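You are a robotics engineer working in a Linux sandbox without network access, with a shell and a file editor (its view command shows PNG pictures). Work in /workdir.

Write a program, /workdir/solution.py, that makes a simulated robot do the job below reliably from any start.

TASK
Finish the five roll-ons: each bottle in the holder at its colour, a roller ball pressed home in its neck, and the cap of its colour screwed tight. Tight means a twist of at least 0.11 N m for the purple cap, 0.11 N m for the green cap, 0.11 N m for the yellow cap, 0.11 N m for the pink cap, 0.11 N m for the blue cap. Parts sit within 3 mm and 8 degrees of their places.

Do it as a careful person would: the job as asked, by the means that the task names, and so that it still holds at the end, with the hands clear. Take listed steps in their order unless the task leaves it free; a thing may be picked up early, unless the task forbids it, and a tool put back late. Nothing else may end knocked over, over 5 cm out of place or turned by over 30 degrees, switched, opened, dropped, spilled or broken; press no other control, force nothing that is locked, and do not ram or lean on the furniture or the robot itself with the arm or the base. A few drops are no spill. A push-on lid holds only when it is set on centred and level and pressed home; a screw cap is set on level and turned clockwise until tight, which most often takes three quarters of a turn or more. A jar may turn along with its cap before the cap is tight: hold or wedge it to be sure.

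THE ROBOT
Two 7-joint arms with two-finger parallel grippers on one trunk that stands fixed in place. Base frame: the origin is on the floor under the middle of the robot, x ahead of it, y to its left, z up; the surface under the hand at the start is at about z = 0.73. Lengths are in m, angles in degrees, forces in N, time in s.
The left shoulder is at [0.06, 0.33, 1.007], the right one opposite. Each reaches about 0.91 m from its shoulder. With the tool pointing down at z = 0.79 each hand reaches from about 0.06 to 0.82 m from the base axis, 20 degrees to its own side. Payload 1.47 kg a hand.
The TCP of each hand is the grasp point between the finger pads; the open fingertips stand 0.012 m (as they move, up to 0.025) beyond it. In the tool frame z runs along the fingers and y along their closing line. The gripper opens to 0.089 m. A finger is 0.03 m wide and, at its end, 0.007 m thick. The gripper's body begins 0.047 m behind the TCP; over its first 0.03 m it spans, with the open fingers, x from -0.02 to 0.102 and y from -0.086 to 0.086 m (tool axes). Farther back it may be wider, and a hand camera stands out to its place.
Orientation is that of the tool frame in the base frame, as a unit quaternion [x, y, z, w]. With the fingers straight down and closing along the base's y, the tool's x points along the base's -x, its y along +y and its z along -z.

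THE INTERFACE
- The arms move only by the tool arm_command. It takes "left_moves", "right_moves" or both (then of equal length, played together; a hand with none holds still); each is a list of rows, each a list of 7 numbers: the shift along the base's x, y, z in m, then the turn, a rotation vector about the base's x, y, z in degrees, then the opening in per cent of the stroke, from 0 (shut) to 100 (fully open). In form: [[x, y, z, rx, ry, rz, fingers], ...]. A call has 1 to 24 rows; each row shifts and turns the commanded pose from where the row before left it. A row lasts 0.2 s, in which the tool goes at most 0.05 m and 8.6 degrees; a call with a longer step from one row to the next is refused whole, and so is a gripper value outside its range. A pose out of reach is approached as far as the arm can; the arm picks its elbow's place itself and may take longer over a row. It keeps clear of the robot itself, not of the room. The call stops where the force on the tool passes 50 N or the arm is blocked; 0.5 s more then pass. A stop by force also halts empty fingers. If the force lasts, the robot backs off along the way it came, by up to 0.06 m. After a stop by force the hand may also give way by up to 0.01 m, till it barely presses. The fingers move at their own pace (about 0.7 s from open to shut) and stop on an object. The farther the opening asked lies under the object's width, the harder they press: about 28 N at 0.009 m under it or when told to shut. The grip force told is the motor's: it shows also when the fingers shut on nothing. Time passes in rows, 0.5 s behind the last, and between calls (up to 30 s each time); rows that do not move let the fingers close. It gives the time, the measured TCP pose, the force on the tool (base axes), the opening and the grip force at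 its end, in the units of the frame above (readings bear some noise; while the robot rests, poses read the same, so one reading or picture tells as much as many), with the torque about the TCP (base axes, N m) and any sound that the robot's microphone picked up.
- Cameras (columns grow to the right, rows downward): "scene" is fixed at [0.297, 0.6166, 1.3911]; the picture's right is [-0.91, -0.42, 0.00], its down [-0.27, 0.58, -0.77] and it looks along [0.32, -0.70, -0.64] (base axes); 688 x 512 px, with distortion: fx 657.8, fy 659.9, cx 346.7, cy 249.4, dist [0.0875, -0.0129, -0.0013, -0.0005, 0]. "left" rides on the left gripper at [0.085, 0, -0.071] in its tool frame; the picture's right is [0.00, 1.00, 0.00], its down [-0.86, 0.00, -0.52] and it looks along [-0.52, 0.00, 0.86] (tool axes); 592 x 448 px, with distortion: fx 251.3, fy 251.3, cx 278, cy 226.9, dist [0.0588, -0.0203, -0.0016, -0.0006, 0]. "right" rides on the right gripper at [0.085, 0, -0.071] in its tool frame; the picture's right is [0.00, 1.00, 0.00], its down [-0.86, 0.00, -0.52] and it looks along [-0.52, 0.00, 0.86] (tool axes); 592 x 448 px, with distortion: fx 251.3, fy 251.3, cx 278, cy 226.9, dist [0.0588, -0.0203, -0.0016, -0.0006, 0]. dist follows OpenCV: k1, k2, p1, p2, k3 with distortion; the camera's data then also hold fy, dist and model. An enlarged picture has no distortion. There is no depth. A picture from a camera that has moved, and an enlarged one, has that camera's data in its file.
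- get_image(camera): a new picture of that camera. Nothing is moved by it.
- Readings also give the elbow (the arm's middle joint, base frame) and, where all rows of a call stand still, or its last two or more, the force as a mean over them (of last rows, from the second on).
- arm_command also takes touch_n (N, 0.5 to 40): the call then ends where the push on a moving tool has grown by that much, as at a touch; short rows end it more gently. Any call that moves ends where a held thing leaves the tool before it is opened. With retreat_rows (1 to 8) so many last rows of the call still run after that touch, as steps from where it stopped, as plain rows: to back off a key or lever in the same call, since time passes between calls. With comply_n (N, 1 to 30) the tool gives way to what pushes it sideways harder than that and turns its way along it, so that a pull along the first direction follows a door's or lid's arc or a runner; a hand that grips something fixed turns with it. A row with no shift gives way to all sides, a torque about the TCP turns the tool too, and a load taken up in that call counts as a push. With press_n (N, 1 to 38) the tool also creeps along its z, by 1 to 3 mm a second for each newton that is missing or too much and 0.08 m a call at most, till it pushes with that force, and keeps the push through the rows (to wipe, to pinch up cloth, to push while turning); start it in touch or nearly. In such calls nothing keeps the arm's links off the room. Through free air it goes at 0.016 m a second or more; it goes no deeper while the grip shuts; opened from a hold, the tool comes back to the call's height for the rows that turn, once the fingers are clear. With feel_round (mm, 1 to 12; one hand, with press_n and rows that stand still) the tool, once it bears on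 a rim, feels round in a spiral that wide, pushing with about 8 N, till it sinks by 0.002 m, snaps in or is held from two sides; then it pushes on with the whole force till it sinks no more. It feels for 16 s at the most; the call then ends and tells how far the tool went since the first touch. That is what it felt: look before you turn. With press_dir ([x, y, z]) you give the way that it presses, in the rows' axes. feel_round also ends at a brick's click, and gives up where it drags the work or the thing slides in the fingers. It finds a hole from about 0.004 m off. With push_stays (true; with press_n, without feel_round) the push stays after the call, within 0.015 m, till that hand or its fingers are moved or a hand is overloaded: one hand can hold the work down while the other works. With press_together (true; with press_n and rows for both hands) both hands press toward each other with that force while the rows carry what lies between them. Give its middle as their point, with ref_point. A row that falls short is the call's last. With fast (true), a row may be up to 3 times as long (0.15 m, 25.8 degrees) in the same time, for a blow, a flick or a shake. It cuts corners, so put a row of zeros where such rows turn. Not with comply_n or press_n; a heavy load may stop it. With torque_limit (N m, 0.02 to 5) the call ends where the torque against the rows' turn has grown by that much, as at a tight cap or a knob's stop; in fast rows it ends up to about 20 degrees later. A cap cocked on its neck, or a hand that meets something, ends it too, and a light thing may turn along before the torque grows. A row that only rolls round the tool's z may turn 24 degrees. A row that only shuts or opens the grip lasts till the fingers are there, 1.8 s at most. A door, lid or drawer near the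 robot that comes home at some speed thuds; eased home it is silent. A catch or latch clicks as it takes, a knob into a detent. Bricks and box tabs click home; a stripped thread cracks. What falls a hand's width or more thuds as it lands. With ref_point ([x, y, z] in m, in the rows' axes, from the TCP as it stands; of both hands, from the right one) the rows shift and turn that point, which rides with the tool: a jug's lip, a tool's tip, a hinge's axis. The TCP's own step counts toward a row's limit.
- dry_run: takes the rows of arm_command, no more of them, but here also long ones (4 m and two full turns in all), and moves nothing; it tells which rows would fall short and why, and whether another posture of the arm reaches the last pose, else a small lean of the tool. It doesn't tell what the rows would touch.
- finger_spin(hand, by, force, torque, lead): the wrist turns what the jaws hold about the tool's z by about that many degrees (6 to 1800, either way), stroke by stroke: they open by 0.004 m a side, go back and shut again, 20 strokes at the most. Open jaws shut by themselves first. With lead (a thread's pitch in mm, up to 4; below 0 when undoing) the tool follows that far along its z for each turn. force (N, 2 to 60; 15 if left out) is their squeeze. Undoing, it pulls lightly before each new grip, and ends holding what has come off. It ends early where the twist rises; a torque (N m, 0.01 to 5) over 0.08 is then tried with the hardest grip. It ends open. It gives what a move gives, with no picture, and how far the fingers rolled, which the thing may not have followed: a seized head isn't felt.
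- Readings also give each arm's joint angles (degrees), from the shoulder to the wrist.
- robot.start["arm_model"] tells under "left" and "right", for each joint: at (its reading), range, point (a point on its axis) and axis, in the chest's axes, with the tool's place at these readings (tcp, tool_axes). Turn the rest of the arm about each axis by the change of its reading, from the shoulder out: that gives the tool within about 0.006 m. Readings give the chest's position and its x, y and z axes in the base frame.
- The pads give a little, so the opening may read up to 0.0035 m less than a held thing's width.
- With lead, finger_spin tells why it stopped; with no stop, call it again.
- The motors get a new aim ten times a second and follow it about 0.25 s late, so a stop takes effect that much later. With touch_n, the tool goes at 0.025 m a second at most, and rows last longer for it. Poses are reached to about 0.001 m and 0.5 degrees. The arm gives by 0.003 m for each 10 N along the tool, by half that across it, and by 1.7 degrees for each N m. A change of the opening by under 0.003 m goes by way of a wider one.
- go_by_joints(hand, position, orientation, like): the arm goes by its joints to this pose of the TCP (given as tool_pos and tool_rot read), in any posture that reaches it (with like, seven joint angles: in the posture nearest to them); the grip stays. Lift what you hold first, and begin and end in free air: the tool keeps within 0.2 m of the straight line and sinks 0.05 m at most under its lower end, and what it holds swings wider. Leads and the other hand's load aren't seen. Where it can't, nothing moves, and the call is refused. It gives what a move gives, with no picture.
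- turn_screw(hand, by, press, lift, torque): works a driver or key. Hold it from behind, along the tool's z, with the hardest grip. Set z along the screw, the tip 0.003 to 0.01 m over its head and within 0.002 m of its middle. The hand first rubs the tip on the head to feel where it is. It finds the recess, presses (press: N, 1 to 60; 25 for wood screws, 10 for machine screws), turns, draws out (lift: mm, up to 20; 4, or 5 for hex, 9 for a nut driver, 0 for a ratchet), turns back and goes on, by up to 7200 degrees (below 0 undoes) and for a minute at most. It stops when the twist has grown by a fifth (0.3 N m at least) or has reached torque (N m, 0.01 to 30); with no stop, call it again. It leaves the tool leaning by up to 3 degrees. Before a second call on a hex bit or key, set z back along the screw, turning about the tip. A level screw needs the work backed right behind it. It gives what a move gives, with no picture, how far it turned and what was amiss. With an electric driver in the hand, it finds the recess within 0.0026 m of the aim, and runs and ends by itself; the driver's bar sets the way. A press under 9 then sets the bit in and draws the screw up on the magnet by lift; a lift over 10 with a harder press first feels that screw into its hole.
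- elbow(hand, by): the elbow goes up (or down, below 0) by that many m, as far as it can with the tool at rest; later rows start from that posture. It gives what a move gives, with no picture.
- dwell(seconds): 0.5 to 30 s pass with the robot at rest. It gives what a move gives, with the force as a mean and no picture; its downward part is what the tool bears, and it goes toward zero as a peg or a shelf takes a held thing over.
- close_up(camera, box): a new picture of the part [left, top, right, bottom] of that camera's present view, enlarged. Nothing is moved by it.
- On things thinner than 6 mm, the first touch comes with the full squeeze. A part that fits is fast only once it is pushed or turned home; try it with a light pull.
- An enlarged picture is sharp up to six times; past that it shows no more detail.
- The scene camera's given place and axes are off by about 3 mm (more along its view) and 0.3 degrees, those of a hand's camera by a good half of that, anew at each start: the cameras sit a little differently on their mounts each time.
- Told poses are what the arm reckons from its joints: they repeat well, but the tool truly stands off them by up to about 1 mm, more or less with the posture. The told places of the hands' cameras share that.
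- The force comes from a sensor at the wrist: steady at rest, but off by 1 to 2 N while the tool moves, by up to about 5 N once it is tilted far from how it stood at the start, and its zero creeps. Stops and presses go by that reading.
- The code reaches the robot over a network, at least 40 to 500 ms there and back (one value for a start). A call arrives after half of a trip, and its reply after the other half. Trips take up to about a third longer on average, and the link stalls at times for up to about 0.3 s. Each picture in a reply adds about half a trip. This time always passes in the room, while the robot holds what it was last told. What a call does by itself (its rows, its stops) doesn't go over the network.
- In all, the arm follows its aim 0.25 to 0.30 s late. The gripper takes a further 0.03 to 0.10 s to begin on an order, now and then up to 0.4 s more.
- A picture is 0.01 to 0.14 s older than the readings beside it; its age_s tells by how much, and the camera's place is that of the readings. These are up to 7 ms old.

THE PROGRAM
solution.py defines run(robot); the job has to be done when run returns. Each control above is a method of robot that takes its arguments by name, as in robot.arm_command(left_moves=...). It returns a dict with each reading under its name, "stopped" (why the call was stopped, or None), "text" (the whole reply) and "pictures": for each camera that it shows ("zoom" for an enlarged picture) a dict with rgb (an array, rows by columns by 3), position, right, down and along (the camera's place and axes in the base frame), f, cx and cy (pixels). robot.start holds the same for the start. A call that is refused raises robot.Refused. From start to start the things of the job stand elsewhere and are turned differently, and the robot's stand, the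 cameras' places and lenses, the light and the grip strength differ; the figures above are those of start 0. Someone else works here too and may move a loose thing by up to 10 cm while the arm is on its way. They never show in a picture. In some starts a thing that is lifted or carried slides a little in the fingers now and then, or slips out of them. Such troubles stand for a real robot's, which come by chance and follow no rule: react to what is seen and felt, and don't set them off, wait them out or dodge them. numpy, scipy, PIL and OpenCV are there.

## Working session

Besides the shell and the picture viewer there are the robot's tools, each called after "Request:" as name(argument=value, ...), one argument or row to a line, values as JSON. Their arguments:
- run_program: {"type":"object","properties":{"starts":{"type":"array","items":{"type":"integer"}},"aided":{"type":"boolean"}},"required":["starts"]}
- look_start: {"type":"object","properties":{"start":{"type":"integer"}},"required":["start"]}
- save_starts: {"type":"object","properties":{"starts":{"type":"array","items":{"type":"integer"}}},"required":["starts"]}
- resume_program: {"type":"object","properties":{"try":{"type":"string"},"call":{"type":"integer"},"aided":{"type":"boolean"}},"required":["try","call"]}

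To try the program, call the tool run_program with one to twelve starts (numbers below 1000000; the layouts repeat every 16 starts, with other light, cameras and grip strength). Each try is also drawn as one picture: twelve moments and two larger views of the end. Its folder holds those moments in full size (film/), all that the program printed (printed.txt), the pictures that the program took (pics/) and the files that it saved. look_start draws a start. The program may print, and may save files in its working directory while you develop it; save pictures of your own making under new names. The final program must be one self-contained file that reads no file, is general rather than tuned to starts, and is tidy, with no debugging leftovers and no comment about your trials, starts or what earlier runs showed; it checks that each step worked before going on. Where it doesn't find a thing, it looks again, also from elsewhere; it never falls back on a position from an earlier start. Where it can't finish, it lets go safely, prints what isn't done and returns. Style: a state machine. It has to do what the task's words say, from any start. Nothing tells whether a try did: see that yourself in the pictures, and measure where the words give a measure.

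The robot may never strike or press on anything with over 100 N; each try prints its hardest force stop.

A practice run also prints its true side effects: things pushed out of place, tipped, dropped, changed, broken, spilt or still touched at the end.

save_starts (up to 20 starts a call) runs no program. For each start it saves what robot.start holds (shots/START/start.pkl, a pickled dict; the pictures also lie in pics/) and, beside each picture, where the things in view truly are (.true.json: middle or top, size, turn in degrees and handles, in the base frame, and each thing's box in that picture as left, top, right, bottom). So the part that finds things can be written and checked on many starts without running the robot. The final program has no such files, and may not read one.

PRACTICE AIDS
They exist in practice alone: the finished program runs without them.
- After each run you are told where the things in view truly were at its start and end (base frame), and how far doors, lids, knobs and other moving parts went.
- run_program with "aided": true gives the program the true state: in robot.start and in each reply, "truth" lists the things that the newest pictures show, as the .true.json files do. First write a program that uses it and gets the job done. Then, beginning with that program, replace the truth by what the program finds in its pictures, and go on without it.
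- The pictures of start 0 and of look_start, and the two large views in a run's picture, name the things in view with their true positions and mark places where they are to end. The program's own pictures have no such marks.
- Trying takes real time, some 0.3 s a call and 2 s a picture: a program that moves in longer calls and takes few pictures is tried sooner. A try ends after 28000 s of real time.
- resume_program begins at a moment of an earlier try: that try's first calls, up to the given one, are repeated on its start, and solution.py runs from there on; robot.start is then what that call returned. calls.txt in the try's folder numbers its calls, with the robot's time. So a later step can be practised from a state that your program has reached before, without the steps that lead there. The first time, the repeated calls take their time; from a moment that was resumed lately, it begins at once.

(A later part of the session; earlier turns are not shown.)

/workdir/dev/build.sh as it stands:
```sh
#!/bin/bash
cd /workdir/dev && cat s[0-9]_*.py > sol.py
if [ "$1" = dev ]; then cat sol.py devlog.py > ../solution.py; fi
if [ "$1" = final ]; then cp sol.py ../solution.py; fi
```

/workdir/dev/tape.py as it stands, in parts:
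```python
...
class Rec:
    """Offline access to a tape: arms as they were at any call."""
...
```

Request:
run_program(
  starts=[34,35,36,41,42,43,44,46],
  aided=true,
)

```text
start 34: the program ran to its end; ended at 1709 s after 829 calls; force stops 0; side effects: none; picture: runs/018_start34/film.png
truly, at the start (base frame, m): bottle holder middle [0.52, -0.069, 0.746], turned -86.0 degrees; purple bottle middle [0.52, 0.145, 0.766], turned 48.0 degrees; green bottle middle [0.588, 0.19, 0.766], turned -69.0 degrees; yellow bottle middle [0.547, 0.284, 0.766], turned -51.0 degrees; pink bottle middle [0.389, 0.003, 0.766], turned -110.0 degrees; blue bottle middle [0.594, 0.121, 0.766], turned -23.0 degrees; roller ball middle [0.649, 0.131, 0.743], turned -51.0 degrees; purple cap middle [0.564, -0.262, 0.747], turned 6.0 degrees; roller ball middle [0.67, -0.018, 0.75], turned 90.0 degrees; green cap middle [0.616, -0.195, 0.747], turned -2.0 degrees; roller ball middle [0.611, -0.02, 0.743], turned -2.0 degrees; yellow cap middle [0.373, -0.245, 0.747], turned -17.0 degrees; roller ball middle [0.67, -0.102, 0.75], turned 90.0 degrees; pink cap middle [0.64, -0.362, 0.747], turned -118.0 degrees; roller ball middle [0.744, -0.157, 0.743], turned 72.0 degrees; blue cap middle [0.561, -0.328, 0.747], turned -141.0 degrees
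truly, at the end (base frame, m): bottle holder middle [0.52, -0.069, 0.746], turned -86.0 degrees; purple bottle middle [0.513, 0.046, 0.778], turned 3.0 degrees; green bottle middle [0.517, -0.011, 0.778], turned -175.0 degrees; yellow bottle middle [0.52, -0.07, 0.778], turned -175.0 degrees; pink bottle middle [0.525, -0.128, 0.778], turned -175.0 degrees; blue bottle middle [0.528, -0.186, 0.778], turned -87.0 degrees; purple cap middle [0.513, 0.046, 0.818], turned 113.0 degrees; green cap middle [0.517, -0.011, 0.818], turned -135.0 degrees; yellow cap middle [0.52, -0.07, 0.818], turned -44.0 degrees; pink cap middle [0.525, -0.128, 0.818], turned -87.0 degrees; blue cap middle [0.528, -0.186, 0.818], turned -143.0 degrees; thumb nut middle [0.5, 0.425, 0.737], turned 90.0 degrees; thumb nut middle [0.5, 0.367, 0.737], turned 90.0 degrees; thumb nut middle [0.556, 0.425, 0.737], turned 90.0 degrees; blue peg middle [0.34, -0.728, 0.754], turned 90.0 degrees; thumb nut middle [0.556, 0.367, 0.737], turned 90.0 degrees
carry: the yellow bottle is no longer in the fingers
grasp: the left arm was stopped on its way: stopped in row 8 (left hand): the held thing left the tool; the commanded pose is now the measured one
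carry: the roller ball is no longer in the fingers
carry: the yellow cap is no longer in the fingers
carry: the blue cap is no longer in the fingers
carry: the green cap is no longer in the fingers
5 of 5 roll-ons are finished.

start 35: the program ran to its end; ended at 1586 s after 745 calls; force stops 0; side effects: none; picture: runs/018_start35/film.png
truly, at the start (base frame, m): bottle holder middle [0.504, -0.046, 0.746], turned -86.0 degrees; purple bottle middle [0.502, 0.307, 0.766], turned 55.0 degrees; green bottle middle [0.665, 0.154, 0.766], turned -128.0 degrees; yellow bottle middle [0.626, 0.289, 0.766], turned 171.0 degrees; pink bottle middle [0.34, 0.081, 0.766], turned -132.0 degrees; blue bottle middle [0.566, 0.175, 0.766], turned 162.0 degrees; roller ball middle [0.583, 0.046, 0.743], turned 143.0 degrees; purple cap middle [0.603, -0.277, 0.747], turned 83.0 degrees; roller ball middle [0.614, 0.128, 0.743], turned 116.0 degrees; green cap middle [0.676, -0.206, 0.747], turned -2.0 degrees; roller ball middle [0.665, -0.056, 0.75], turned 93.0 degrees; yellow cap middle [0.527, -0.271, 0.747], turned -171.0 degrees; roller ball middle [0.725, -0.055, 0.743], turned 32.0 degrees; pink cap middle [0.732, -0.188, 0.747], turned -144.0 degrees; roller ball middle [0.745, -0.122, 0.743], turned 148.0 degrees; blue cap middle [0.587, -0.331, 0.747], turned -137.0 degrees
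truly, at the end (base frame, m): bottle holder middle [0.504, -0.046, 0.746], turned -86.0 degrees; purple bottle middle [0.495, 0.07, 0.778], turned 93.0 degrees; green bottle middle [0.5, 0.012, 0.778], turned 94.0 degrees; yellow bottle middle [0.504, -0.046, 0.778], turned 96.0 degrees; pink bottle middle [0.508, -0.104, 0.778], turned -178.0 degrees; blue bottle middle [0.512, -0.162, 0.778], turned 95.0 degrees; roller ball middle [0.495, 0.07, 0.818], turned 141.0 degrees; purple cap middle [0.495, 0.07, 0.819], turned 32.0 degrees; green cap middle [0.5, 0.012, 0.818], turned 43.0 degrees; yellow cap middle [0.504, -0.046, 0.818], turned -136.0 degrees; pink cap middle [0.508, -0.104, 0.818], turned -146.0 degrees; blue cap middle [0.512, -0.162, 0.818], turned -120.0 degrees; thumb nut middle [0.5, 0.425, 0.737], turned 90.0 degrees; thumb nut middle [0.5, 0.367, 0.737], turned 90.0 degrees; thumb nut middle [0.556, 0.425, 0.737], turned 90.0 degrees; blue peg middle [0.34, -0.728, 0.754], turned 90.0 degrees
carry: the green bottle is no longer in the fingers
seat: the roller ball does not go in
grasp: the fingers did not shut on the roller ball
carry: the purple cap is no longer in the fingers
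carry: the purple cap is no longer in the fingers
5 of 5 roll-ons are finished.

start 36: the program ran to its end; ended at 1420 s after 699 calls; force stops 0; side effects: none; picture: runs/018_start36/film.png
truly, at the start (base frame, m): bottle holder middle [0.457, -0.01, 0.746], turned 121.0 degrees; purple bottle middle [0.609, 0.191, 0.766], turned -25.0 degrees; green bottle middle [0.681, 0.155, 0.766], turned 179.0 degrees; yellow bottle middle [0.598, 0.289, 0.766], turned -168.0 degrees; pink bottle middle [0.501, 0.215, 0.766], turned 79.0 degrees; blue bottle middle [0.625, 0.09, 0.766], turned 84.0 degrees; roller ball middle [0.722, 0.08, 0.743], turned 70.0 degrees; purple cap middle [0.681, -0.279, 0.747], turned 61.0 degrees; roller ball middle [0.735, 0.003, 0.743], turned 81.0 degrees; green cap middle [0.583, -0.263, 0.747], turned 131.0 degrees; roller ball middle [0.724, -0.047, 0.743], turned 58.0 degrees; yellow cap middle [0.425, -0.249, 0.747], turned 11.0 degrees; roller ball middle [0.727, -0.132, 0.743], turned 79.0 degrees; pink cap middle [0.73, -0.245, 0.747], turned 176.0 degrees; roller ball middle [0.631, -0.22, 0.743], turned -165.0 degrees; blue cap middle [0.514, -0.253, 0.747], turned -160.0 degrees
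truly, at the end (base frame, m): bottle holder middle [0.457, -0.01, 0.746], turned 121.0 degrees; purple bottle middle [0.525, -0.123, 0.778], turned -59.0 degrees; green bottle middle [0.487, -0.06, 0.778], turned 121.0 degrees; yellow bottle middle [0.457, -0.01, 0.778], turned 119.0 degrees; pink bottle middle [0.428, 0.04, 0.778], turned 31.0 degrees; blue bottle middle [0.398, 0.09, 0.778], turned 29.0 degrees; purple cap middle [0.681, -0.279, 0.747], turned 61.0 degrees; green cap middle [0.487, -0.06, 0.818], turned -168.0 degrees; roller ball middle [0.588, 0.176, 0.743], turned 101.0 degrees; yellow cap middle [0.457, -0.01, 0.819], turned 67.0 degrees; roller ball middle [0.487, -0.059, 0.818], turned 94.0 degrees; pink cap middle [0.428, 0.04, 0.818], turned -112.0 degrees; roller ball middle [0.428, 0.04, 0.818], turned -135.0 degrees; blue cap middle [0.398, 0.09, 0.819], turned -116.0 degrees; thumb nut middle [0.5, 0.425, 0.737], turned 90.0 degrees; thumb nut middle [0.5, 0.367, 0.737], turned 90.0 degrees
grasp: the fingers did not shut on the roller ball
seat: the roller ball does not go in
check: the purple stack has 2 parts, not 1
carry: the blue cap is no longer in the fingers
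check: the blue stack has 3 parts, not 2
Not done: the purple roll-on (no cap, the ball is loose).
4 of 5 roll-ons are finished.

start 41: the program ran to its end; ended at 1423 s after 682 calls; force stops 0; side effects: none; picture: runs/018_start41/film.png
truly, at the start (base frame, m): bottle holder middle [0.472, 0.004, 0.746], turned -57.0 degrees; purple bottle middle [0.543, 0.357, 0.766], turned -124.0 degrees; green bottle middle [0.573, 0.205, 0.766], turned 129.0 degrees; yellow bottle middle [0.676, 0.146, 0.766], turned -25.0 degrees; pink bottle middle [0.476, 0.197, 0.766], turned -176.0 degrees; blue bottle middle [0.561, 0.277, 0.766], turned 87.0 degrees; roller ball middle [0.616, 0.126, 0.743], turned -42.0 degrees; purple cap middle [0.594, -0.352, 0.747], turned -11.0 degrees; roller ball middle [0.665, -0.003, 0.75], turned 88.0 degrees; green cap middle [0.607, -0.223, 0.747], turned 22.0 degrees; roller ball middle [0.719, -0.012, 0.743], turned -121.0 degrees; yellow cap middle [0.532, -0.214, 0.747], turned -44.0 degrees; roller ball middle [0.722, -0.067, 0.743], turned 7.0 degrees; pink cap middle [0.658, -0.232, 0.747], turned -88.0 degrees; roller ball middle [0.713, -0.123, 0.743], turned 7.0 degrees; blue cap middle [0.657, -0.316, 0.747], turned 131.0 degrees
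truly, at the end (base frame, m): bottle holder middle [0.472, 0.004, 0.746], turned -57.0 degrees; purple bottle middle [0.408, 0.101, 0.778], turned -147.0 degrees; green bottle middle [0.44, 0.053, 0.778], turned 123.0 degrees; yellow bottle middle [0.472, 0.004, 0.778], turned -57.0 degrees; pink bottle middle [0.504, -0.044, 0.778], turned 122.0 degrees; blue bottle middle [0.535, -0.093, 0.778], turned 33.0 degrees; purple cap middle [0.408, 0.101, 0.818], turned 32.0 degrees; green cap middle [0.508, -0.077, 0.775], turned -54.0 degrees; yellow cap middle [0.472, 0.004, 0.818], turned -13.0 degrees; roller ball middle [0.44, 0.053, 0.818], turned 22.0 degrees; pink cap middle [0.504, -0.044, 0.818], turned -74.0 degrees; blue cap middle [0.535, -0.093, 0.819], turned 162.0 degrees; thumb nut middle [0.5, 0.475, 0.737], turned 90.0 degrees; thumb nut middle [0.5, 0.417, 0.737], turned 90.0 degrees; blue peg middle [0.34, -0.678, 0.754], turned 90.0 degrees; thumb nut middle [0.556, 0.475, 0.737], turned 90.0 degrees
seat: the roller ball does not go in
carry: the green cap is no longer in the fingers
choose: there is no way to take the green cap
choose: no cap for the green roll-on is to be seen
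choose: no cap for the green roll-on is to be seen
choose: there is no way to take the green cap
choose: no cap for the green roll-on is to be seen
choose: no cap for the green roll-on is to be seen
choose: there is no way to take the green cap
Not done: the green roll-on (no cap).
4 of 5 roll-ons are finished.

start 42: the program ran to its end; ended at 2145 s after 1174 calls; force stops 0; side effects: none; picture: runs/018_start42/film.png
truly, at the start (base frame, m): bottle holder middle [0.459, -0.019, 0.746], turned -4.0 degrees; purple bottle middle [0.648, 0.199, 0.766], turned -119.0 degrees; green bottle middle [0.691, 0.148, 0.766], turned 96.0 degrees; yellow bottle middle [0.818, 0.206, 0.766], turned 39.0 degrees; pink bottle middle [0.452, 0.118, 0.766], turned 65.0 degrees; blue bottle middle [0.521, 0.17, 0.766], turned 45.0 degrees; roller ball middle [0.669, 0.109, 0.738], turned 173.0 degrees; purple cap middle [0.553, -0.197, 0.747], turned 93.0 degrees; roller ball middle [0.741, 0.057, 0.743], turned -77.0 degrees; green cap middle [0.482, -0.139, 0.747], turned -100.0 degrees; roller ball middle [0.677, -0.063, 0.75], turned 91.0 degrees; yellow cap middle [0.392, -0.254, 0.747], turned 150.0 degrees; roller ball middle [0.538, -0.117, 0.743], turned -108.0 degrees; pink cap middle [0.668, -0.267, 0.747], turned 105.0 degrees; roller ball middle [0.568, -0.304, 0.743], turned 164.0 degrees; blue cap middle [0.538, -0.244, 0.747], turned -176.0 degrees
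truly, at the end (base frame, m): bottle holder middle [0.46, -0.019, 0.746], turned -4.0 degrees; purple bottle middle [0.344, -0.009, 0.778], turned -4.0 degrees; green bottle middle [0.401, -0.014, 0.778], turned 86.0 degrees; yellow bottle middle [0.459, -0.019, 0.778], turned 86.0 degrees; pink bottle middle [0.517, -0.023, 0.778], turned -3.0 degrees; blue bottle middle [0.575, -0.028, 0.778], turned 175.0 degrees; purple cap middle [0.344, -0.009, 0.824], turned 91.0 degrees; green cap middle [0.482, -0.139, 0.747], turned -100.0 degrees; roller ball middle [0.575, -0.028, 0.818], turned 90.0 degrees; yellow cap middle [0.459, -0.019, 0.819], turned -179.0 degrees; roller ball middle [0.612, -0.095, 0.738], turned 112.0 degrees; pink cap middle [0.517, -0.023, 0.818], turned 137.0 degrees; blue cap middle [0.575, -0.028, 0.818], turned -163.0 degrees; thumb nut middle [0.5, 0.425, 0.737], turned 90.0 degrees; thumb nut middle [0.5, 0.367, 0.737], turned 90.0 degrees; thumb nut middle [0.556, 0.425, 0.737], turned 90.0 degrees
carry: the pink bottle is no longer in the fingers
carry: the blue bottle is no longer in the fingers
grasp: the left arm was stopped on its way: stopped in row 9 (left hand): the held thing left the tool; the commanded pose is now the measured one
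carry: the roller ball is no longer in the fingers
carry: the roller ball is no longer in the fingers
check: the green stack has 0 parts, not 1
check: the green stack has 1 parts, not 0
check: the green stack has 0 parts, not 1
check: the green stack has 1 parts, not 0
check: the green stack has 0 parts, not 1
check: the green stack has 1 parts, not 0
check: the green stack has 0 parts, not 1
check: the green stack has 1 parts, not 0
check: the green stack has 0 parts, not 1
check: the green stack has 1 parts, not 0
check: the green stack has 0 parts, not 1
check: the green stack has 1 parts, not 0
check: the green stack has 0 parts, not 1
check: the green stack has 1 parts, not 0
check: the green stack has 0 parts, not 1
carry: the roller ball is no longer in the fingers
check: the purple stack has 2 parts, not 1
check: the holder is not where it was
Not done: the purple roll-on (the cap is loose).
Not done: the green roll-on (no bottle, no ball, no cap).
3 of 5 roll-ons are finished.

start 43: the program ran to its end; ended at 1658 s after 800 calls; force stops 0; side effects: none; picture: runs/018_start43/film.png
truly, at the start (base frame, m): bottle holder middle [0.445, 0.124, 0.746], turned 89.0 degrees; purple bottle middle [0.56, 0.342, 0.766], turned 165.0 degrees; green bottle middle [0.686, 0.347, 0.766], turned 97.0 degrees; yellow bottle middle [0.592, 0.492, 0.766], turned 40.0 degrees; pink bottle middle [0.37, 0.373, 0.766], turned -120.0 degrees; blue bottle middle [0.501, 0.43, 0.766], turned -63.0 degrees; roller ball middle [0.664, 0.297, 0.743], turned -34.0 degrees; purple cap middle [0.52, -0.096, 0.747], turned 51.0 degrees; roller ball middle [0.566, 0.195, 0.75], turned 100.0 degrees; green cap middle [0.68, 0.004, 0.747], turned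 93.0 degrees; roller ball middle [0.574, 0.154, 0.75], turned 100.0 degrees; yellow cap middle [0.602, -0.022, 0.747], turned -173.0 degrees; roller ball middle [0.582, 0.113, 0.75], turned 100.0 degrees; pink cap middle [0.616, -0.071, 0.747], turned -34.0 degrees; roller ball middle [0.593, 0.006, 0.738], turned -129.0 degrees; blue cap middle [0.375, -0.096, 0.747], turned 108.0 degrees
truly, at the end (base frame, m): bottle holder middle [0.445, 0.124, 0.746], turned 89.0 degrees; purple bottle middle [0.442, 0.008, 0.778], turned 179.0 degrees; green bottle middle [0.444, 0.067, 0.778], turned 90.0 degrees; yellow bottle middle [0.445, 0.124, 0.778], turned -93.0 degrees; pink bottle middle [0.447, 0.182, 0.778], turned -180.0 degrees; blue bottle middle [0.448, 0.24, 0.778], turned -92.0 degrees; green cap middle [0.444, 0.067, 0.818], turned 94.0 degrees; yellow cap middle [0.445, 0.124, 0.819], turned -158.0 degrees; pink cap middle [0.447, 0.182, 0.818], turned -127.0 degrees; blue cap middle [0.448, 0.24, 0.818], turned 152.0 degrees; blue peg middle [0.34, -0.528, 0.754], turned 90.0 degrees; peg strip middle [0.43, -0.528, 0.74], turned -90.0 degrees; mallet head middle [0.625, 0.56, 0.741], turned 90.0 degrees; mallet stick middle [0.645, 0.635, 0.809], turned 90.0 degrees
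carry: the purple bottle is no longer in the fingers
carry: the purple bottle is no longer in the fingers
grasp: the right arm was stopped on its way: stopped in row 8 (right hand): the held thing left the tool; the commanded pose is now the measured one
seat: the roller ball does not go in
carry: the pink cap is no longer in the fingers
5 of 5 roll-ons are finished.

start 44: the program ran to its end; ended at 2247 s after 1235 calls; force stops 0; side effects: none; picture: runs/018_start44/film.png
truly, at the start (base frame, m): bottle holder middle [0.568, -0.007, 0.746], turned -90.0 degrees; purple bottle middle [0.489, 0.356, 0.766], turned -11.0 degrees; green bottle middle [0.62, 0.262, 0.766], turned -37.0 degrees; yellow bottle middle [0.641, 0.328, 0.766], turned 15.0 degrees; pink bottle middle [0.472, 0.295, 0.766], turned -18.0 degrees; blue bottle middle [0.54, 0.262, 0.766], turned 39.0 degrees; roller ball middle [0.715, 0.177, 0.743], turned -2.0 degrees; purple cap middle [0.543, -0.369, 0.747], turned -47.0 degrees; roller ball middle [0.67, 0.032, 0.75], turned 90.0 degrees; green cap middle [0.605, -0.199, 0.747], turned -107.0 degrees; roller ball middle [0.726, 0.054, 0.743], turned 21.0 degrees; yellow cap middle [0.415, -0.206, 0.747], turned 7.0 degrees; roller ball middle [0.728, -0.123, 0.743], turned 0.0 degrees; pink cap middle [0.702, -0.252, 0.747], turned 112.0 degrees; roller ball middle [0.744, -0.074, 0.743], turned -115.0 degrees; blue cap middle [0.609, -0.254, 0.747], turned 53.0 degrees
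truly, at the end (base frame, m): bottle holder middle [0.568, -0.007, 0.746], turned -90.0 degrees; purple bottle middle [0.568, 0.109, 0.778], turned -90.0 degrees; green bottle middle [0.568, 0.051, 0.778], turned -90.0 degrees; yellow bottle middle [0.569, -0.007, 0.778], turned 1.0 degrees; pink bottle middle [0.569, -0.066, 0.778], turned 180.0 degrees; blue bottle middle [0.568, -0.124, 0.778], turned 90.0 degrees; roller ball middle [0.589, 0.022, 0.77], turned 105.0 degrees; purple cap middle [0.543, -0.369, 0.747], turned -47.0 degrees; roller ball middle [0.623, 0.039, 0.738], turned 132.0 degrees; green cap middle [0.568, 0.051, 0.818], turned -45.0 degrees; roller ball middle [0.568, 0.05, 0.818], turned 6.0 degrees; yellow cap middle [0.569, -0.007, 0.818], turned 37.0 degrees; roller ball middle [0.217, -0.021, 0.738], turned 142.0 degrees; pink cap middle [0.702, -0.252, 0.747], turned 112.0 degrees; blue cap middle [0.609, -0.254, 0.747], turned 53.0 degrees; thumb nut middle [0.5, 0.475, 0.737], turned 90.0 degrees
carry: the roller ball is no longer in the fingers
carry: the roller ball is no longer in the fingers
carry: the roller ball is no longer in the fingers
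carry: the roller ball is no longer in the fingers
approach: the roller ball is not where it was
approach: the roller ball is not where it was
choose: there is no way to take the roller ball
choose: there is no way to take the roller ball
choose: there is no way to take the roller ball
choose: there is no way to take the roller ball
choose: there is no way to take the roller ball
choose: no ball for the purple roll-on is to be seen
approach: the roller ball is not where it was
approach: the roller ball is not where it was
approach: the roller ball is not where it was
choose: there is no way to take the roller ball
choose: there is no way to take the roller ball
choose: there is no way to take the roller ball
choose: no ball for the pink roll-on is to be seen
approach: the roller ball is not where it was
approach: the roller ball is not where it was
choose: there is no way to take the roller ball
choose: there is no way to take the roller ball
approach: the roller ball is not where it was
choose: there is no way to take the roller ball
choose: there is no way to take the roller ball
choose: no ball for the blue roll-on is to be seen
approach: the roller ball is not where it was
approach: the roller ball is not where it was
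approach: the roller ball is not where it was
choose: there is no way to take the roller ball
choose: there is no way to take the roller ball
choose: there is no way to take the roller ball
carry: the green cap is no longer in the fingers
carry: the left arm does not get to its place
recover: the left arm does not get to its place
survey: the left arm does not get to its place
survey: the left arm does not get to its place
Not done: the purple roll-on (no ball, no cap).
Not done: the pink roll-on (no ball, no cap).
Not done: the blue roll-on (no ball, no cap).
2 of 5 roll-ons are finished.

start 46: the program ran to its end; ended at 1648 s after 829 calls; force stops 0; side effects: none; picture: runs/018_start46/film.png
truly, at the start (base frame, m): bottle holder middle [0.543, 0.029, 0.746], turned 108.0 degrees; purple bottle middle [0.565, 0.349, 0.766], turned 53.0 degrees; green bottle middle [0.606, 0.291, 0.766], turned 18.0 degrees; yellow bottle middle [0.695, 0.27, 0.766], turned 92.0 degrees; pink bottle middle [0.472, 0.305, 0.766], turned 133.0 degrees; blue bottle middle [0.493, 0.223, 0.766], turned -161.0 degrees; roller ball middle [0.67, 0.124, 0.75], turned 90.0 degrees; purple cap middle [0.724, -0.275, 0.747], turned -38.0 degrees; roller ball middle [0.67, 0.082, 0.75], turned 90.0 degrees; green cap middle [0.656, -0.183, 0.747], turned 109.0 degrees; roller ball middle [0.749, 0.079, 0.743], turned -142.0 degrees; yellow cap middle [0.424, -0.177, 0.747], turned 123.0 degrees; roller ball middle [0.71, 0.043, 0.743], turned -163.0 degrees; pink cap middle [0.736, -0.129, 0.747], turned -58.0 degrees; roller ball middle [0.741, -0.024, 0.743], turned 144.0 degrees; blue cap middle [0.578, -0.241, 0.747], turned 150.0 degrees
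truly, at the end (base frame, m): bottle holder middle [0.543, 0.029, 0.746], turned 108.0 degrees; purple bottle middle [0.578, -0.081, 0.778], turned 16.0 degrees; green bottle middle [0.561, -0.026, 0.778], turned -72.0 degrees; yellow bottle middle [0.543, 0.029, 0.778], turned 18.0 degrees; pink bottle middle [0.525, 0.084, 0.778], turned 108.0 degrees; blue bottle middle [0.508, 0.14, 0.778], turned -162.0 degrees; roller ball middle [0.525, 0.084, 0.818], turned 73.0 degrees; purple cap middle [0.578, -0.081, 0.818], turned 4.0 degrees; green cap middle [0.561, -0.026, 0.818], turned 124.0 degrees; yellow cap middle [0.543, 0.029, 0.818], turned 139.0 degrees; pink cap middle [0.525, 0.084, 0.818], turned -28.0 degrees; roller ball middle [0.508, 0.14, 0.818], turned 170.0 degrees; blue cap middle [0.508, 0.14, 0.818], turned 129.0 degrees; blue peg middle [0.34, -0.628, 0.754], turned 90.0 degrees; thumb nut middle [0.5, 0.467, 0.737], turned 90.0 degrees; thumb nut middle [0.5, 0.525, 0.737], turned 90.0 degrees
carry: the green bottle is no longer in the fingers
seat: the roller ball does not go in
grasp: the left arm was stopped on its way: stopped in row 7 (left hand): the held thing left the tool; the commanded pose is now the measured one
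carry: the roller ball is no longer in the fingers
check: the green stack has 2 parts, not 1
carry: the roller ball is no longer in the fingers
carry: the roller ball is no longer in the fingers
5 of 5 roll-ons are finished.
```

```bash
cd /workdir && dev/build.sh final; f=runs/018_start36/dev.txt; n=$(grep -n "did not shut" $f | head -1 | cut -d: -f1); sed -n "$((n-6)),$((n+1))p" $f | cut -c1-200; echo ...; n=$(grep -n "does not go in" $f | head -1 | cut -d: -f1); sed -n "$((n-36)),$((n+90))p" $f | grep -v " cap \[\|elbow" | cut -c1-190
```

```text
[ 157  235.6]     seated blue bottle [0.3982 0.0895 0.7774] yaw -239 tilt 0.0 score 0.91 | err [ 0.2  0.5 -0.6] true yaw 31 tilt 0 off [ 0.2 -0.5 -0.4]
[ 157  235.6] PLAN roller ball left cost 0.4 grip [0.7176 0.08   0.7671] 345/8 open 0.03 -> purple [ 0.5149 -0.1064  0.8419] 315/8
[ 157  235.6] APPROACH purple left
[ 161  242.6]     refit roller ball [0.7211 0.0794 0.743 ] yaw 0 tilt 0.0 score 0.89 | err [-0.9 -0.6  0. ] true yaw 70 tilt 0
[ 161  242.6] GRASP purple left
[ 163  249.5]     arm_command 5  [] [0.7178, 0.0799, 0.7677] [-0.1, 0.2, -0.7] 0.0299
[ 165  252.5]   !! Trouble the fingers did not shut on the roller ball
[ 165  252.5] RECOVER purple left
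...
[ 224  352.5]     arm_command 20 stopped in row 17 (right hand): the force on the tool changed by as much as was asked; the ['heard: snap'] [0.4859, -0.0601, 0.8423] [0.9, -0.1, 0.8] 0.0147
[ 224  352.5]     let go [ 1.6  1.5 -0.2] w 0.0147
[ 226  355.1] CHECK green right
[ 230  357.4]      holder [ 0.4574 -0.0097  0.7299] yaw -239.2 score 0.87 | err [ 0.4  0.3 -0.1] true yaw 121 tilt 0
[ 230  357.4]     count 2 [0.83, 0.86, 0.0]
[ 230  357.4]     seated roller ball [ 0.4874 -0.0597  0.819 ] yaw -239 tilt 0.0 score 0.90 | err [0.4 0.3 1. ] true yaw 94 tilt 1 off [ 0.3 -0.2  1.1]
[ 230  357.4] PLAN roller ball right cost 0.9 grip [ 0.716  -0.047   0.7668] 0/16 open 0.03 -> purple [ 0.5108 -0.1128  0.8417] 30/16
[ 230  357.4] APPROACH purple right
[ 235  364.4]     refit roller ball [ 0.7235 -0.0468  0.743 ] yaw 0 tilt 0.0 score 0.97 | err [-0.5  0.2  0. ] true yaw 58 tilt 0
[ 235  364.4] GRASP purple right
[ 237  371.4]     arm_command 5  [] [0.7169, -0.047, 0.7669] [1.2, -0.7, -0.2] 0.0297
[ 239  375.0] CARRY purple right
[ 240  377.4] ALIGN purple right
[ 243  378.5]     held roller ball [ 0.5163 -0.1095  0.8646] yaw 30 tilt 0.2 score 0.97 | err [ 0.3 -0.5 -0.4] true yaw 88 tilt 1 in hand [-0.5  0.  25.1] w 0.0147
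[ 243  378.5]      holder [ 0.4574 -0.01    0.7304] yaw -239.2 score 0.81 | err [ 0.4 -0.   0.4] true yaw 121 tilt 0
[ 243  378.5]     seated purple bottle [ 0.5163 -0.1102  0.7784] yaw -239 tilt 0.0 score 0.91 | err [-0.7 -0.2  0.4] true yaw -59 tilt 0 off [-0.5 -0.5  0. ]
[ 243  378.5] CHAOS soft seat
[ 243  378.5] SEAT purple right
[ 245  382.5]     arm_command 5  [] [0.5098, -0.1135, 0.8565] [0.8, -0.5, 0.0] 0.0147
[ 246  385.0]     arm_command 4 stopped in row 10 (right hand): the force on the tool changed by as much as was asked; the [] [0.5114, -0.1132, 0.8507] [0.8, -0.3, 1.1] 0.0147
[ 248  387.0]     arm_command 5  [] [0.5092, -0.1147, 0.8566] [1.1, -0.3, 0.4] 0.0147
[ 249  389.2]     arm_command 4 stopped in row 8 (right hand): the force on the tool changed by as much as was asked; the  [] [0.5092, -0.1142, 0.8517] [1.0, -0.6, -0.5] 0.0147
[ 251  391.2]     arm_command 5  [] [0.5122, -0.1124, 0.8565] [0.7, -0.6, 0.0] 0.0147
[ 252  393.6]     arm_command 4 stopped in row 9 (right hand): the force on the tool changed by as much as was asked; the  [] [0.5123, -0.1123, 0.8506] [0.8, -0.6, 0.4] 0.0147
[ 254  395.6]     arm_command 5  [] [0.5102, -0.1129, 0.8574] [0.9, -0.8, -0.1] 0.0147
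[ 255  398.0]     arm_command 4 stopped in row 9 (right hand): the force on the tool changed by as much as was asked; the  [] [0.5098, -0.1111, 0.8507] [0.9, -0.5, -0.6] 0.0147
[ 257  400.3]     arm_command 5  [] [0.5119, -0.1146, 0.8566] [1.2, -1.0, -0.2] 0.0147
[ 258  402.4]     arm_command 4 stopped in row 8 (right hand): the force on the tool changed by as much as was asked; the  [] [0.5118, -0.1153, 0.8528] [1.1, -0.4, 0.4] 0.0147
[ 260  404.5]     arm_command 5  [] [0.5068, -0.1124, 0.8568] [1.0, -0.4, 0.0] 0.0147
[ 261  406.5]     arm_command 4 stopped in row 7 (right hand): the force on the tool changed by as much as was asked; the  [] [0.5082, -0.1129, 0.852] [1.1, -0.9, 0.1] 0.0147
[ 263  408.6]     arm_command 5  [] [0.5145, -0.1143, 0.8569] [1.1, -0.5, 0.0] 0.0147
[ 264  410.8]     arm_command 4 stopped in row 8 (right hand): the force on the tool changed by as much as was asked; the  [] [0.5137, -0.1139, 0.8528] [0.6, -0.6, 0.9] 0.0147
[ 266  412.9]     arm_command 5  [] [0.5099, -0.1165, 0.8571] [0.9, -0.9, 0.1] 0.0147
[ 267  414.9]     arm_command 4 stopped in row 7 (right hand): the force on the tool changed by as much as was asked; the  [] [0.5102, -0.1165, 0.8526] [0.7, -0.7, 0.8] 0.0147
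[ 269  416.9]     arm_command 5  [] [0.5118, -0.1101, 0.8565] [1.0, -0.4, 0.1] 0.0147
[ 270  419.5]     arm_command 4 stopped in row 10 (right hand): the force on the tool changed by as much as was asked; the [] [0.5118, -0.1114, 0.8507] [0.8, -0.7, 0.1] 0.0147
[ 270  419.5]   !! Trouble the roller ball does not go in
[ 270  419.5] RECOVER purple right
[ 272  423.9] SET_DOWN purple right
[ 275  425.0]     held roller ball [0.5879 0.1767 0.864 ] yaw 44 tilt 0.4 score 0.97 | err [-0.1  0.7  1. ] true yaw 101 tilt 1 in hand [-0.5  0.  25.1] w 0.0147
[ 277  431.7]     arm_command 5  [] [0.583, 0.1711, 0.775] [0.7, -0.6, 0.3] 0.0147
[ 278  434.9]     arm_command 3 stopped in row 13 (right hand): the force on the tool changed by as much as was asked; the [] [0.5832, 0.1714, 0.7689] [1.1, -0.7, 0.9] 0.0147
[ 278  434.9]     let go [-0.2 -0.   1.6] w 0.0147
[ 280  438.3] SURVEY purple right
[ 299  466.0]      holder [ 0.4574 -0.0098  0.73  ] yaw -239.2 score 0.68 | err [0.4 0.2 0. ] true yaw 121 tilt 0
[ 299  466.0]      roller ball [0.7346 0.0032 0.743 ] yaw 0 tilt 0.0 score 0.95 | err [-0.4  0.2  0. ] true yaw 81 tilt 0
[ 299  466.0]      roller ball [0.5869 0.1771 0.743 ] yaw 0 tilt 0.0 score 0.92 | err [-1.1  1.1  0. ] true yaw 101 tilt 0
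[ 299  466.0]      roller ball [0.7317 0.1665 0.7384] yaw 85 tilt 97.0 score 0.93 | err [-1.3 -0.5  0.4] true yaw -39 tilt 97
[ 299  466.0] CHECK purple left
[ 303  474.8]      holder [ 0.4571 -0.0097  0.7298] yaw -239.1 score 0.91 | err [ 0.1  0.3 -0.2] true yaw 121 tilt 0
[ 303  474.8]     count 2 [0.63, 0.39, 0.11]
[ 303  474.8]   !! Trouble the purple stack has 2 parts, not 1
[ 303  474.8] RECOVER purple left
[ 303  474.8] SURVEY purple left
[ 322  502.6]      holder [ 0.4573 -0.0097  0.73  ] yaw -239.3 score 0.71 | err [0.3 0.3 0. ] true yaw 121 tilt 0
[ 322  502.6]      roller ball [0.7318 0.1666 0.7384] yaw 85 tilt 97.0 score 0.92 | err [-1.2 -0.4  0.4] true yaw -39 tilt 97
[ 322  502.6]      roller ball [0.7343 0.0031 0.743 ] yaw 0 tilt 0.0 score 0.88 | err [-0.7  0.1  0. ] true yaw 81 tilt 0
[ 322  502.6] CHECK purple right
[ 326  509.9]      holder [ 0.4576 -0.01    0.7303] yaw -239.2 score 0.86 | err [0.6 0.  0.3] true yaw 121 tilt 0
[ 326  509.9]     count 2 [0.34, 0.61, 0.15]
[ 326  509.9]     seated roller ball [ 0.5169 -0.1097  0.8251] yaw -239 tilt 0.0 score 0.21 | err [ 29.9 -49.7   7.1] true yaw 94 tilt 1 off [-0.1 -0.1  6.8]
[ 326  509.9] PRESS purple right
[ 329  514.5]     arm_command 5  [] [0.517, -0.1094, 0.8653] [0.4, -0.4, 0.3] 0.0
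[ 330  519.9]     arm_command 30  [] [0.5169, -0.1099, 0.8194] [0.4, -0.3, 0.3] 0.0
[ 331  521.5] CHECK purple right
[ 335  523.8]      holder [ 0.4579 -0.0101  0.7303] yaw -239.2 score 0.86 | err [ 0.9 -0.1  0.3] true yaw 121 tilt 0
[ 335  523.8]     count 2 [0.33, 0.6, 0.15]
[ 335  523.8]     seated roller ball [ 0.5171 -0.1099  0.8243] yaw -239 tilt 0.0 score 0.21 | err [ 30.1 -49.9   6.3] true yaw 94 tilt 1 off [-0.1 -0.2  5.9]
[ 335  523.8] PRESS purple right
[ 338  528.3]     arm_command 5  [] [0.5175, -0.11, 0.8657] [0.2, -0.2, 0.2] 0.0
[ 339  533.7]     arm_command 30  [] [0.5181, -0.11, 0.8197] [0.5, -0.2, 0.2] 0.0
[ 340  535.4] CHECK purple right
[ 344  537.7]      holder [ 0.4576 -0.0101  0.7303] yaw -239.2 score 0.86 | err [ 0.6 -0.1  0.3] true yaw 121 tilt 0
[ 344  537.7]     count 2 [0.33, 0.6, 0.15]
[ 344  537.7]     seated roller ball [ 0.5169 -0.1098  0.8243] yaw -239 tilt 0.0 score 0.21 | err [ 29.9 -49.8   6.3] true yaw 94 tilt 1 off [-0.1 -0.1  6. ]
[ 344  537.7] PRESS purple right
[ 347  542.2]     arm_command 5  [] [0.5168, -0.1097, 0.8653] [0.4, -0.5, 0.0] 0.0
[ 348  547.7]     arm_command 30  [] [0.5167, -0.1098, 0.8205] [0.4, -0.5, 0.1] 0.0
[ 349  549.3] CHECK purple right
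[ 353  551.6]      holder [ 0.4578 -0.01    0.7303] yaw -239.2 score 0.86 | err [0.8 0.  0.3] true yaw 121 tilt 0
[ 353  551.6]     count 2 [0.33, 0.59, 0.15]
[ 353  551.6]     seated roller ball [ 0.517  -0.1098  0.8244] yaw -239 tilt 0.0 score 0.21 | err [ 30.  -49.8   6.4] true yaw 94 tilt 1 off [-0.1 -0.2  6.1]
[ 353  551.6] PRESS purple right
[ 356  556.0]     arm_command 5  [] [0.5167, -0.1102, 0.8661] [0.3, -0.5, 0.2] 0.0
[ 357  561.4]     arm_command 30  [] [0.5171, -0.1104, 0.8207] [0.3, -0.4, 0.0] 0.0
[ 358  563.0] CHECK purple right
[ 362  565.3]      holder [ 0.4576 -0.01    0.7303] yaw -239.2 score 0.86 | err [ 0.6 -0.   0.3] true yaw 121 tilt 0
[ 362  565.3]     count 2 [0.33, 0.6, 0.15]
[ 362  565.3]     seated roller ball [ 0.5168 -0.1098  0.8243] yaw -239 tilt 0.0 score 0.22 | err [ 29.8 -49.8   6.3] true yaw 94 tilt 1 off [-0.1 -0.   6. ]
[ 362  565.3] PRESS purple right
[ 365  570.3]     arm_command 5  [] [0.5166, -0.1094, 0.8658] [0.3, -0.6, 0.1] 0.0
[ 366  575.7]     arm_command 30  [] [0.5164, -0.1102, 0.8204] [0.5, -0.4, 0.3] 0.0
[ 367  577.3] CHECK purple right
[ 371  579.6]      holder [ 0.4576 -0.0102  0.7303] yaw -239.2 score 0.86 | err [ 0.6 -0.2  0.3] true yaw 121 tilt 0
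[ 371  579.6]     count 2 [0.33, 0.6, 0.15]
[ 371  579.6]     seated roller ball [ 0.5169 -0.1101  0.8243] yaw -239 tilt 0.0 score 0.20 | err [ 29.9 -50.1   6.3] true yaw 94 tilt 1 off [-0.1 -0.3  6. ]
[ 371  579.6] PRESS purple right
[ 374  584.2]     arm_command 5  [] [0.5168, -0.1105, 0.8652] [0.2, -0.6, 0.2] 0.0
[ 375  589.6]     arm_command 30  [] [0.5167, -0.1109, 0.8198] [0.3, -0.6, -0.2] 0.0
[ 376  591.2] CHECK purple right
[ 380  593.5]      holder [ 0.4578 -0.01    0.7302] yaw -239.2 score 0.86 | err [ 0.8 -0.   0.2] true yaw 121 tilt 0
[ 380  593.5]     count 2 [0.33, 0.6, 0.15]
[ 380  593.5]     seated roller ball [ 0.5171 -0.1099  0.8243] yaw -239 tilt 0.0 score 0.20 | err [ 30.1 -49.9   6.3] true yaw 94 tilt 1 off [-0.1 -0.2  6.1]
[ 380  593.5] PRESS purple right
[ 383  597.9]     arm_command 5  [] [0.5175, -0.1104, 0.8664] [0.5, -0.4, 0.1] 0.0
[ 384  603.3]     arm_command 30  [] [0.5177, -0.1102, 0.8204] [0.4, -0.3, 0.0] 0.0
[ 385  605.0] CHECK purple right
[ 389  607.3]      holder [ 0.4575 -0.0101  0.7303] yaw -239.2 score 0.86 | err [ 0.5 -0.1  0.3] true yaw 121 tilt 0
[ 389  607.3]     count 2 [0.33, 0.6, 0.15]
[ 389  607.3]     seated roller ball [ 0.5168 -0.11    0.8242] yaw -239 tilt 0.0 score 0.21 | err [ 29.8 -50.    6.2] true yaw 94 tilt 1 off [-0.1 -0.2  5.9]
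[ 389  607.3] PRESS purple right
[ 392  611.9]     arm_command 5  [] [0.5168, -0.1097, 0.8657] [0.5, -0.7, 0.1] 0.0
[ 393  617.3]     arm_command 30  [] [0.5173, -0.1095, 0.8203] [0.3, -0.2, 0.2] 0.0
[ 394  618.9] CHECK purple right
[ 398  621.2]      holder [ 0.4577 -0.0101  0.7303] yaw -239.2 score 0.86 | err [ 0.7 -0.1  0.3] true yaw 121 tilt 0
```

```bash
cd /workdir && cat tmp/g4.py; python3 dev/tape.py 018_start36 161 166 | cut -c1-330; python3 - <<'EOF'
import sys; sys.path.insert(0,'/workdir/dev')
from tape import *
r=Rec('018_start36'); last=None
for i,(n,k,o) in enumerate(r.L):
    for t in o.get('truth') or []:
        if t['name']=='purple bottle' and (last is None or np.linalg.norm(np.array(t['centre'])-last)>.0015): last=np.array(t['centre']); print(i,t['centre'],t['yaw'],t['tilt'])
EOF
python3 tmp/g4.py 018_start36:243 018_start36:275 018_start36:303 018_start36:302 018_start36:326 018_start36:325
```

```text
import sys,time; sys.path.insert(0,'/workdir/dev'); sys.path.insert(0,'/workdir/tmp')
from cases import *
ims=[]
for a in sys.argv[1:]:
    run,i=a.split(':'); r=Rec(run); i=int(i)
    ims.append(np.vstack([bgr(r.view(i-1)),bgr(r.view(i)),classes(r.view(i))]))
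im=np.hstack(ims); cv2.imwrite('tmp/a.png',cv2.resize(im,None,fx=min(1,1800/im.shape[1]),fy=min(1,1800/im.shape[1]),interpolation=cv2.INTER_AREA))
161 close_up l 1 [0 0 0 0 0 0] 0 {'box': [227, 165, 328, 241]}     
162 arm_command l 3 [ 0.001  0.001  0.001 -0.021  0.1    0.315] 34 {} [0.718, 0.0797, 0.8785] [22.7, 46.3, -2.5, 66.1, 0.9, 59.5, 5.9] 0.0299  ["left joints allow a turn about the tool's z of: [200.0, -190.0]"]
163 arm_command l 23 [-0.     0.001 -0.111 -0.209  0.124 -0.268] 34 {'touch_n': 5} [0.7178, 0.0799, 0.7677] [22.2, 54.7, -1.9, 70.1, 1.3, 47.5, 5.7] 0.0299  ["left joints allow a turn about the tool's z of: [200.0, -190.0]"]
164 arm_command l 2 [0. 0. 0. 0. 0. 0.] 0 {} [0.7176, 0.0798, 0.7683] [22.2, 54.6, -1.9, 70.1, 1.3, 47.5, 5.7] 0.0  ["left joints allow a turn about the tool's z of: [200.0, -190.0]"]
165 arm_command l 2 [0. 0. 0. 0. 0. 0.] 34 {} [0.7176, 0.0799, 0.7683] [22.2, 54.6, -1.9, 70.1, 1.3, 47.5, 5.7] 0.0299  ["left joints allow a turn about the tool's z of: [200.0, -190.0]"]
166 arm_command l 8 [ 0.     0.     0.11   0.248 -0.066  0.   ] 34 {} [0.7182, 0.0801, 0.8781] [22.1, 46.6, -1.9, 65.6, 0.9, 60.0, 5.7] 0.0299  ["left joints allow a turn about the tool's z of: [200.0, -190.0]"]
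0 [0.609, 0.191, 0.766] -25.0 0
65 [0.609, 0.191, 0.888] -25.0 0
66 [0.517, -0.109, 0.888] -59.0 0
70 [0.516, -0.109, 0.819] -59.0 0
74 [0.517, -0.11, 0.818] -59.0 0
75 [0.517, -0.11, 0.804] -59.0 0
76 [0.517, -0.11, 0.778] -59.0 0
261 [0.515, -0.109, 0.779] -59.0 2
270 [0.517, -0.109, 0.778] -59.0 1
271 [0.525, -0.123, 0.778] -59.0 67Traceback (most recent call last):
  File "/workdir/tmp/g4.py", line 6, in <module>
    ims.append(np.vstack([bgr(r.view(i-1)),bgr(r.view(i)),classes(r.view(i))]))
                              ~~~~~~^^^^^
  File "/workdir/dev/tape.py", line 33, in view
    n,k,o=s.L[i]; a=s.arm(i); return a.view(dec(o)['pictures']['zoom' if n=='close_up' else a.hand],masked)
                    ~~~~~^^^
  File "/workdir/dev/tape.py", line 29, in arm
    h=h or s.L[i][1]['camera']; a=s.arms[h]
           ~~~~~~~~~^^^^^^^^^^
KeyError: 'camera'
```

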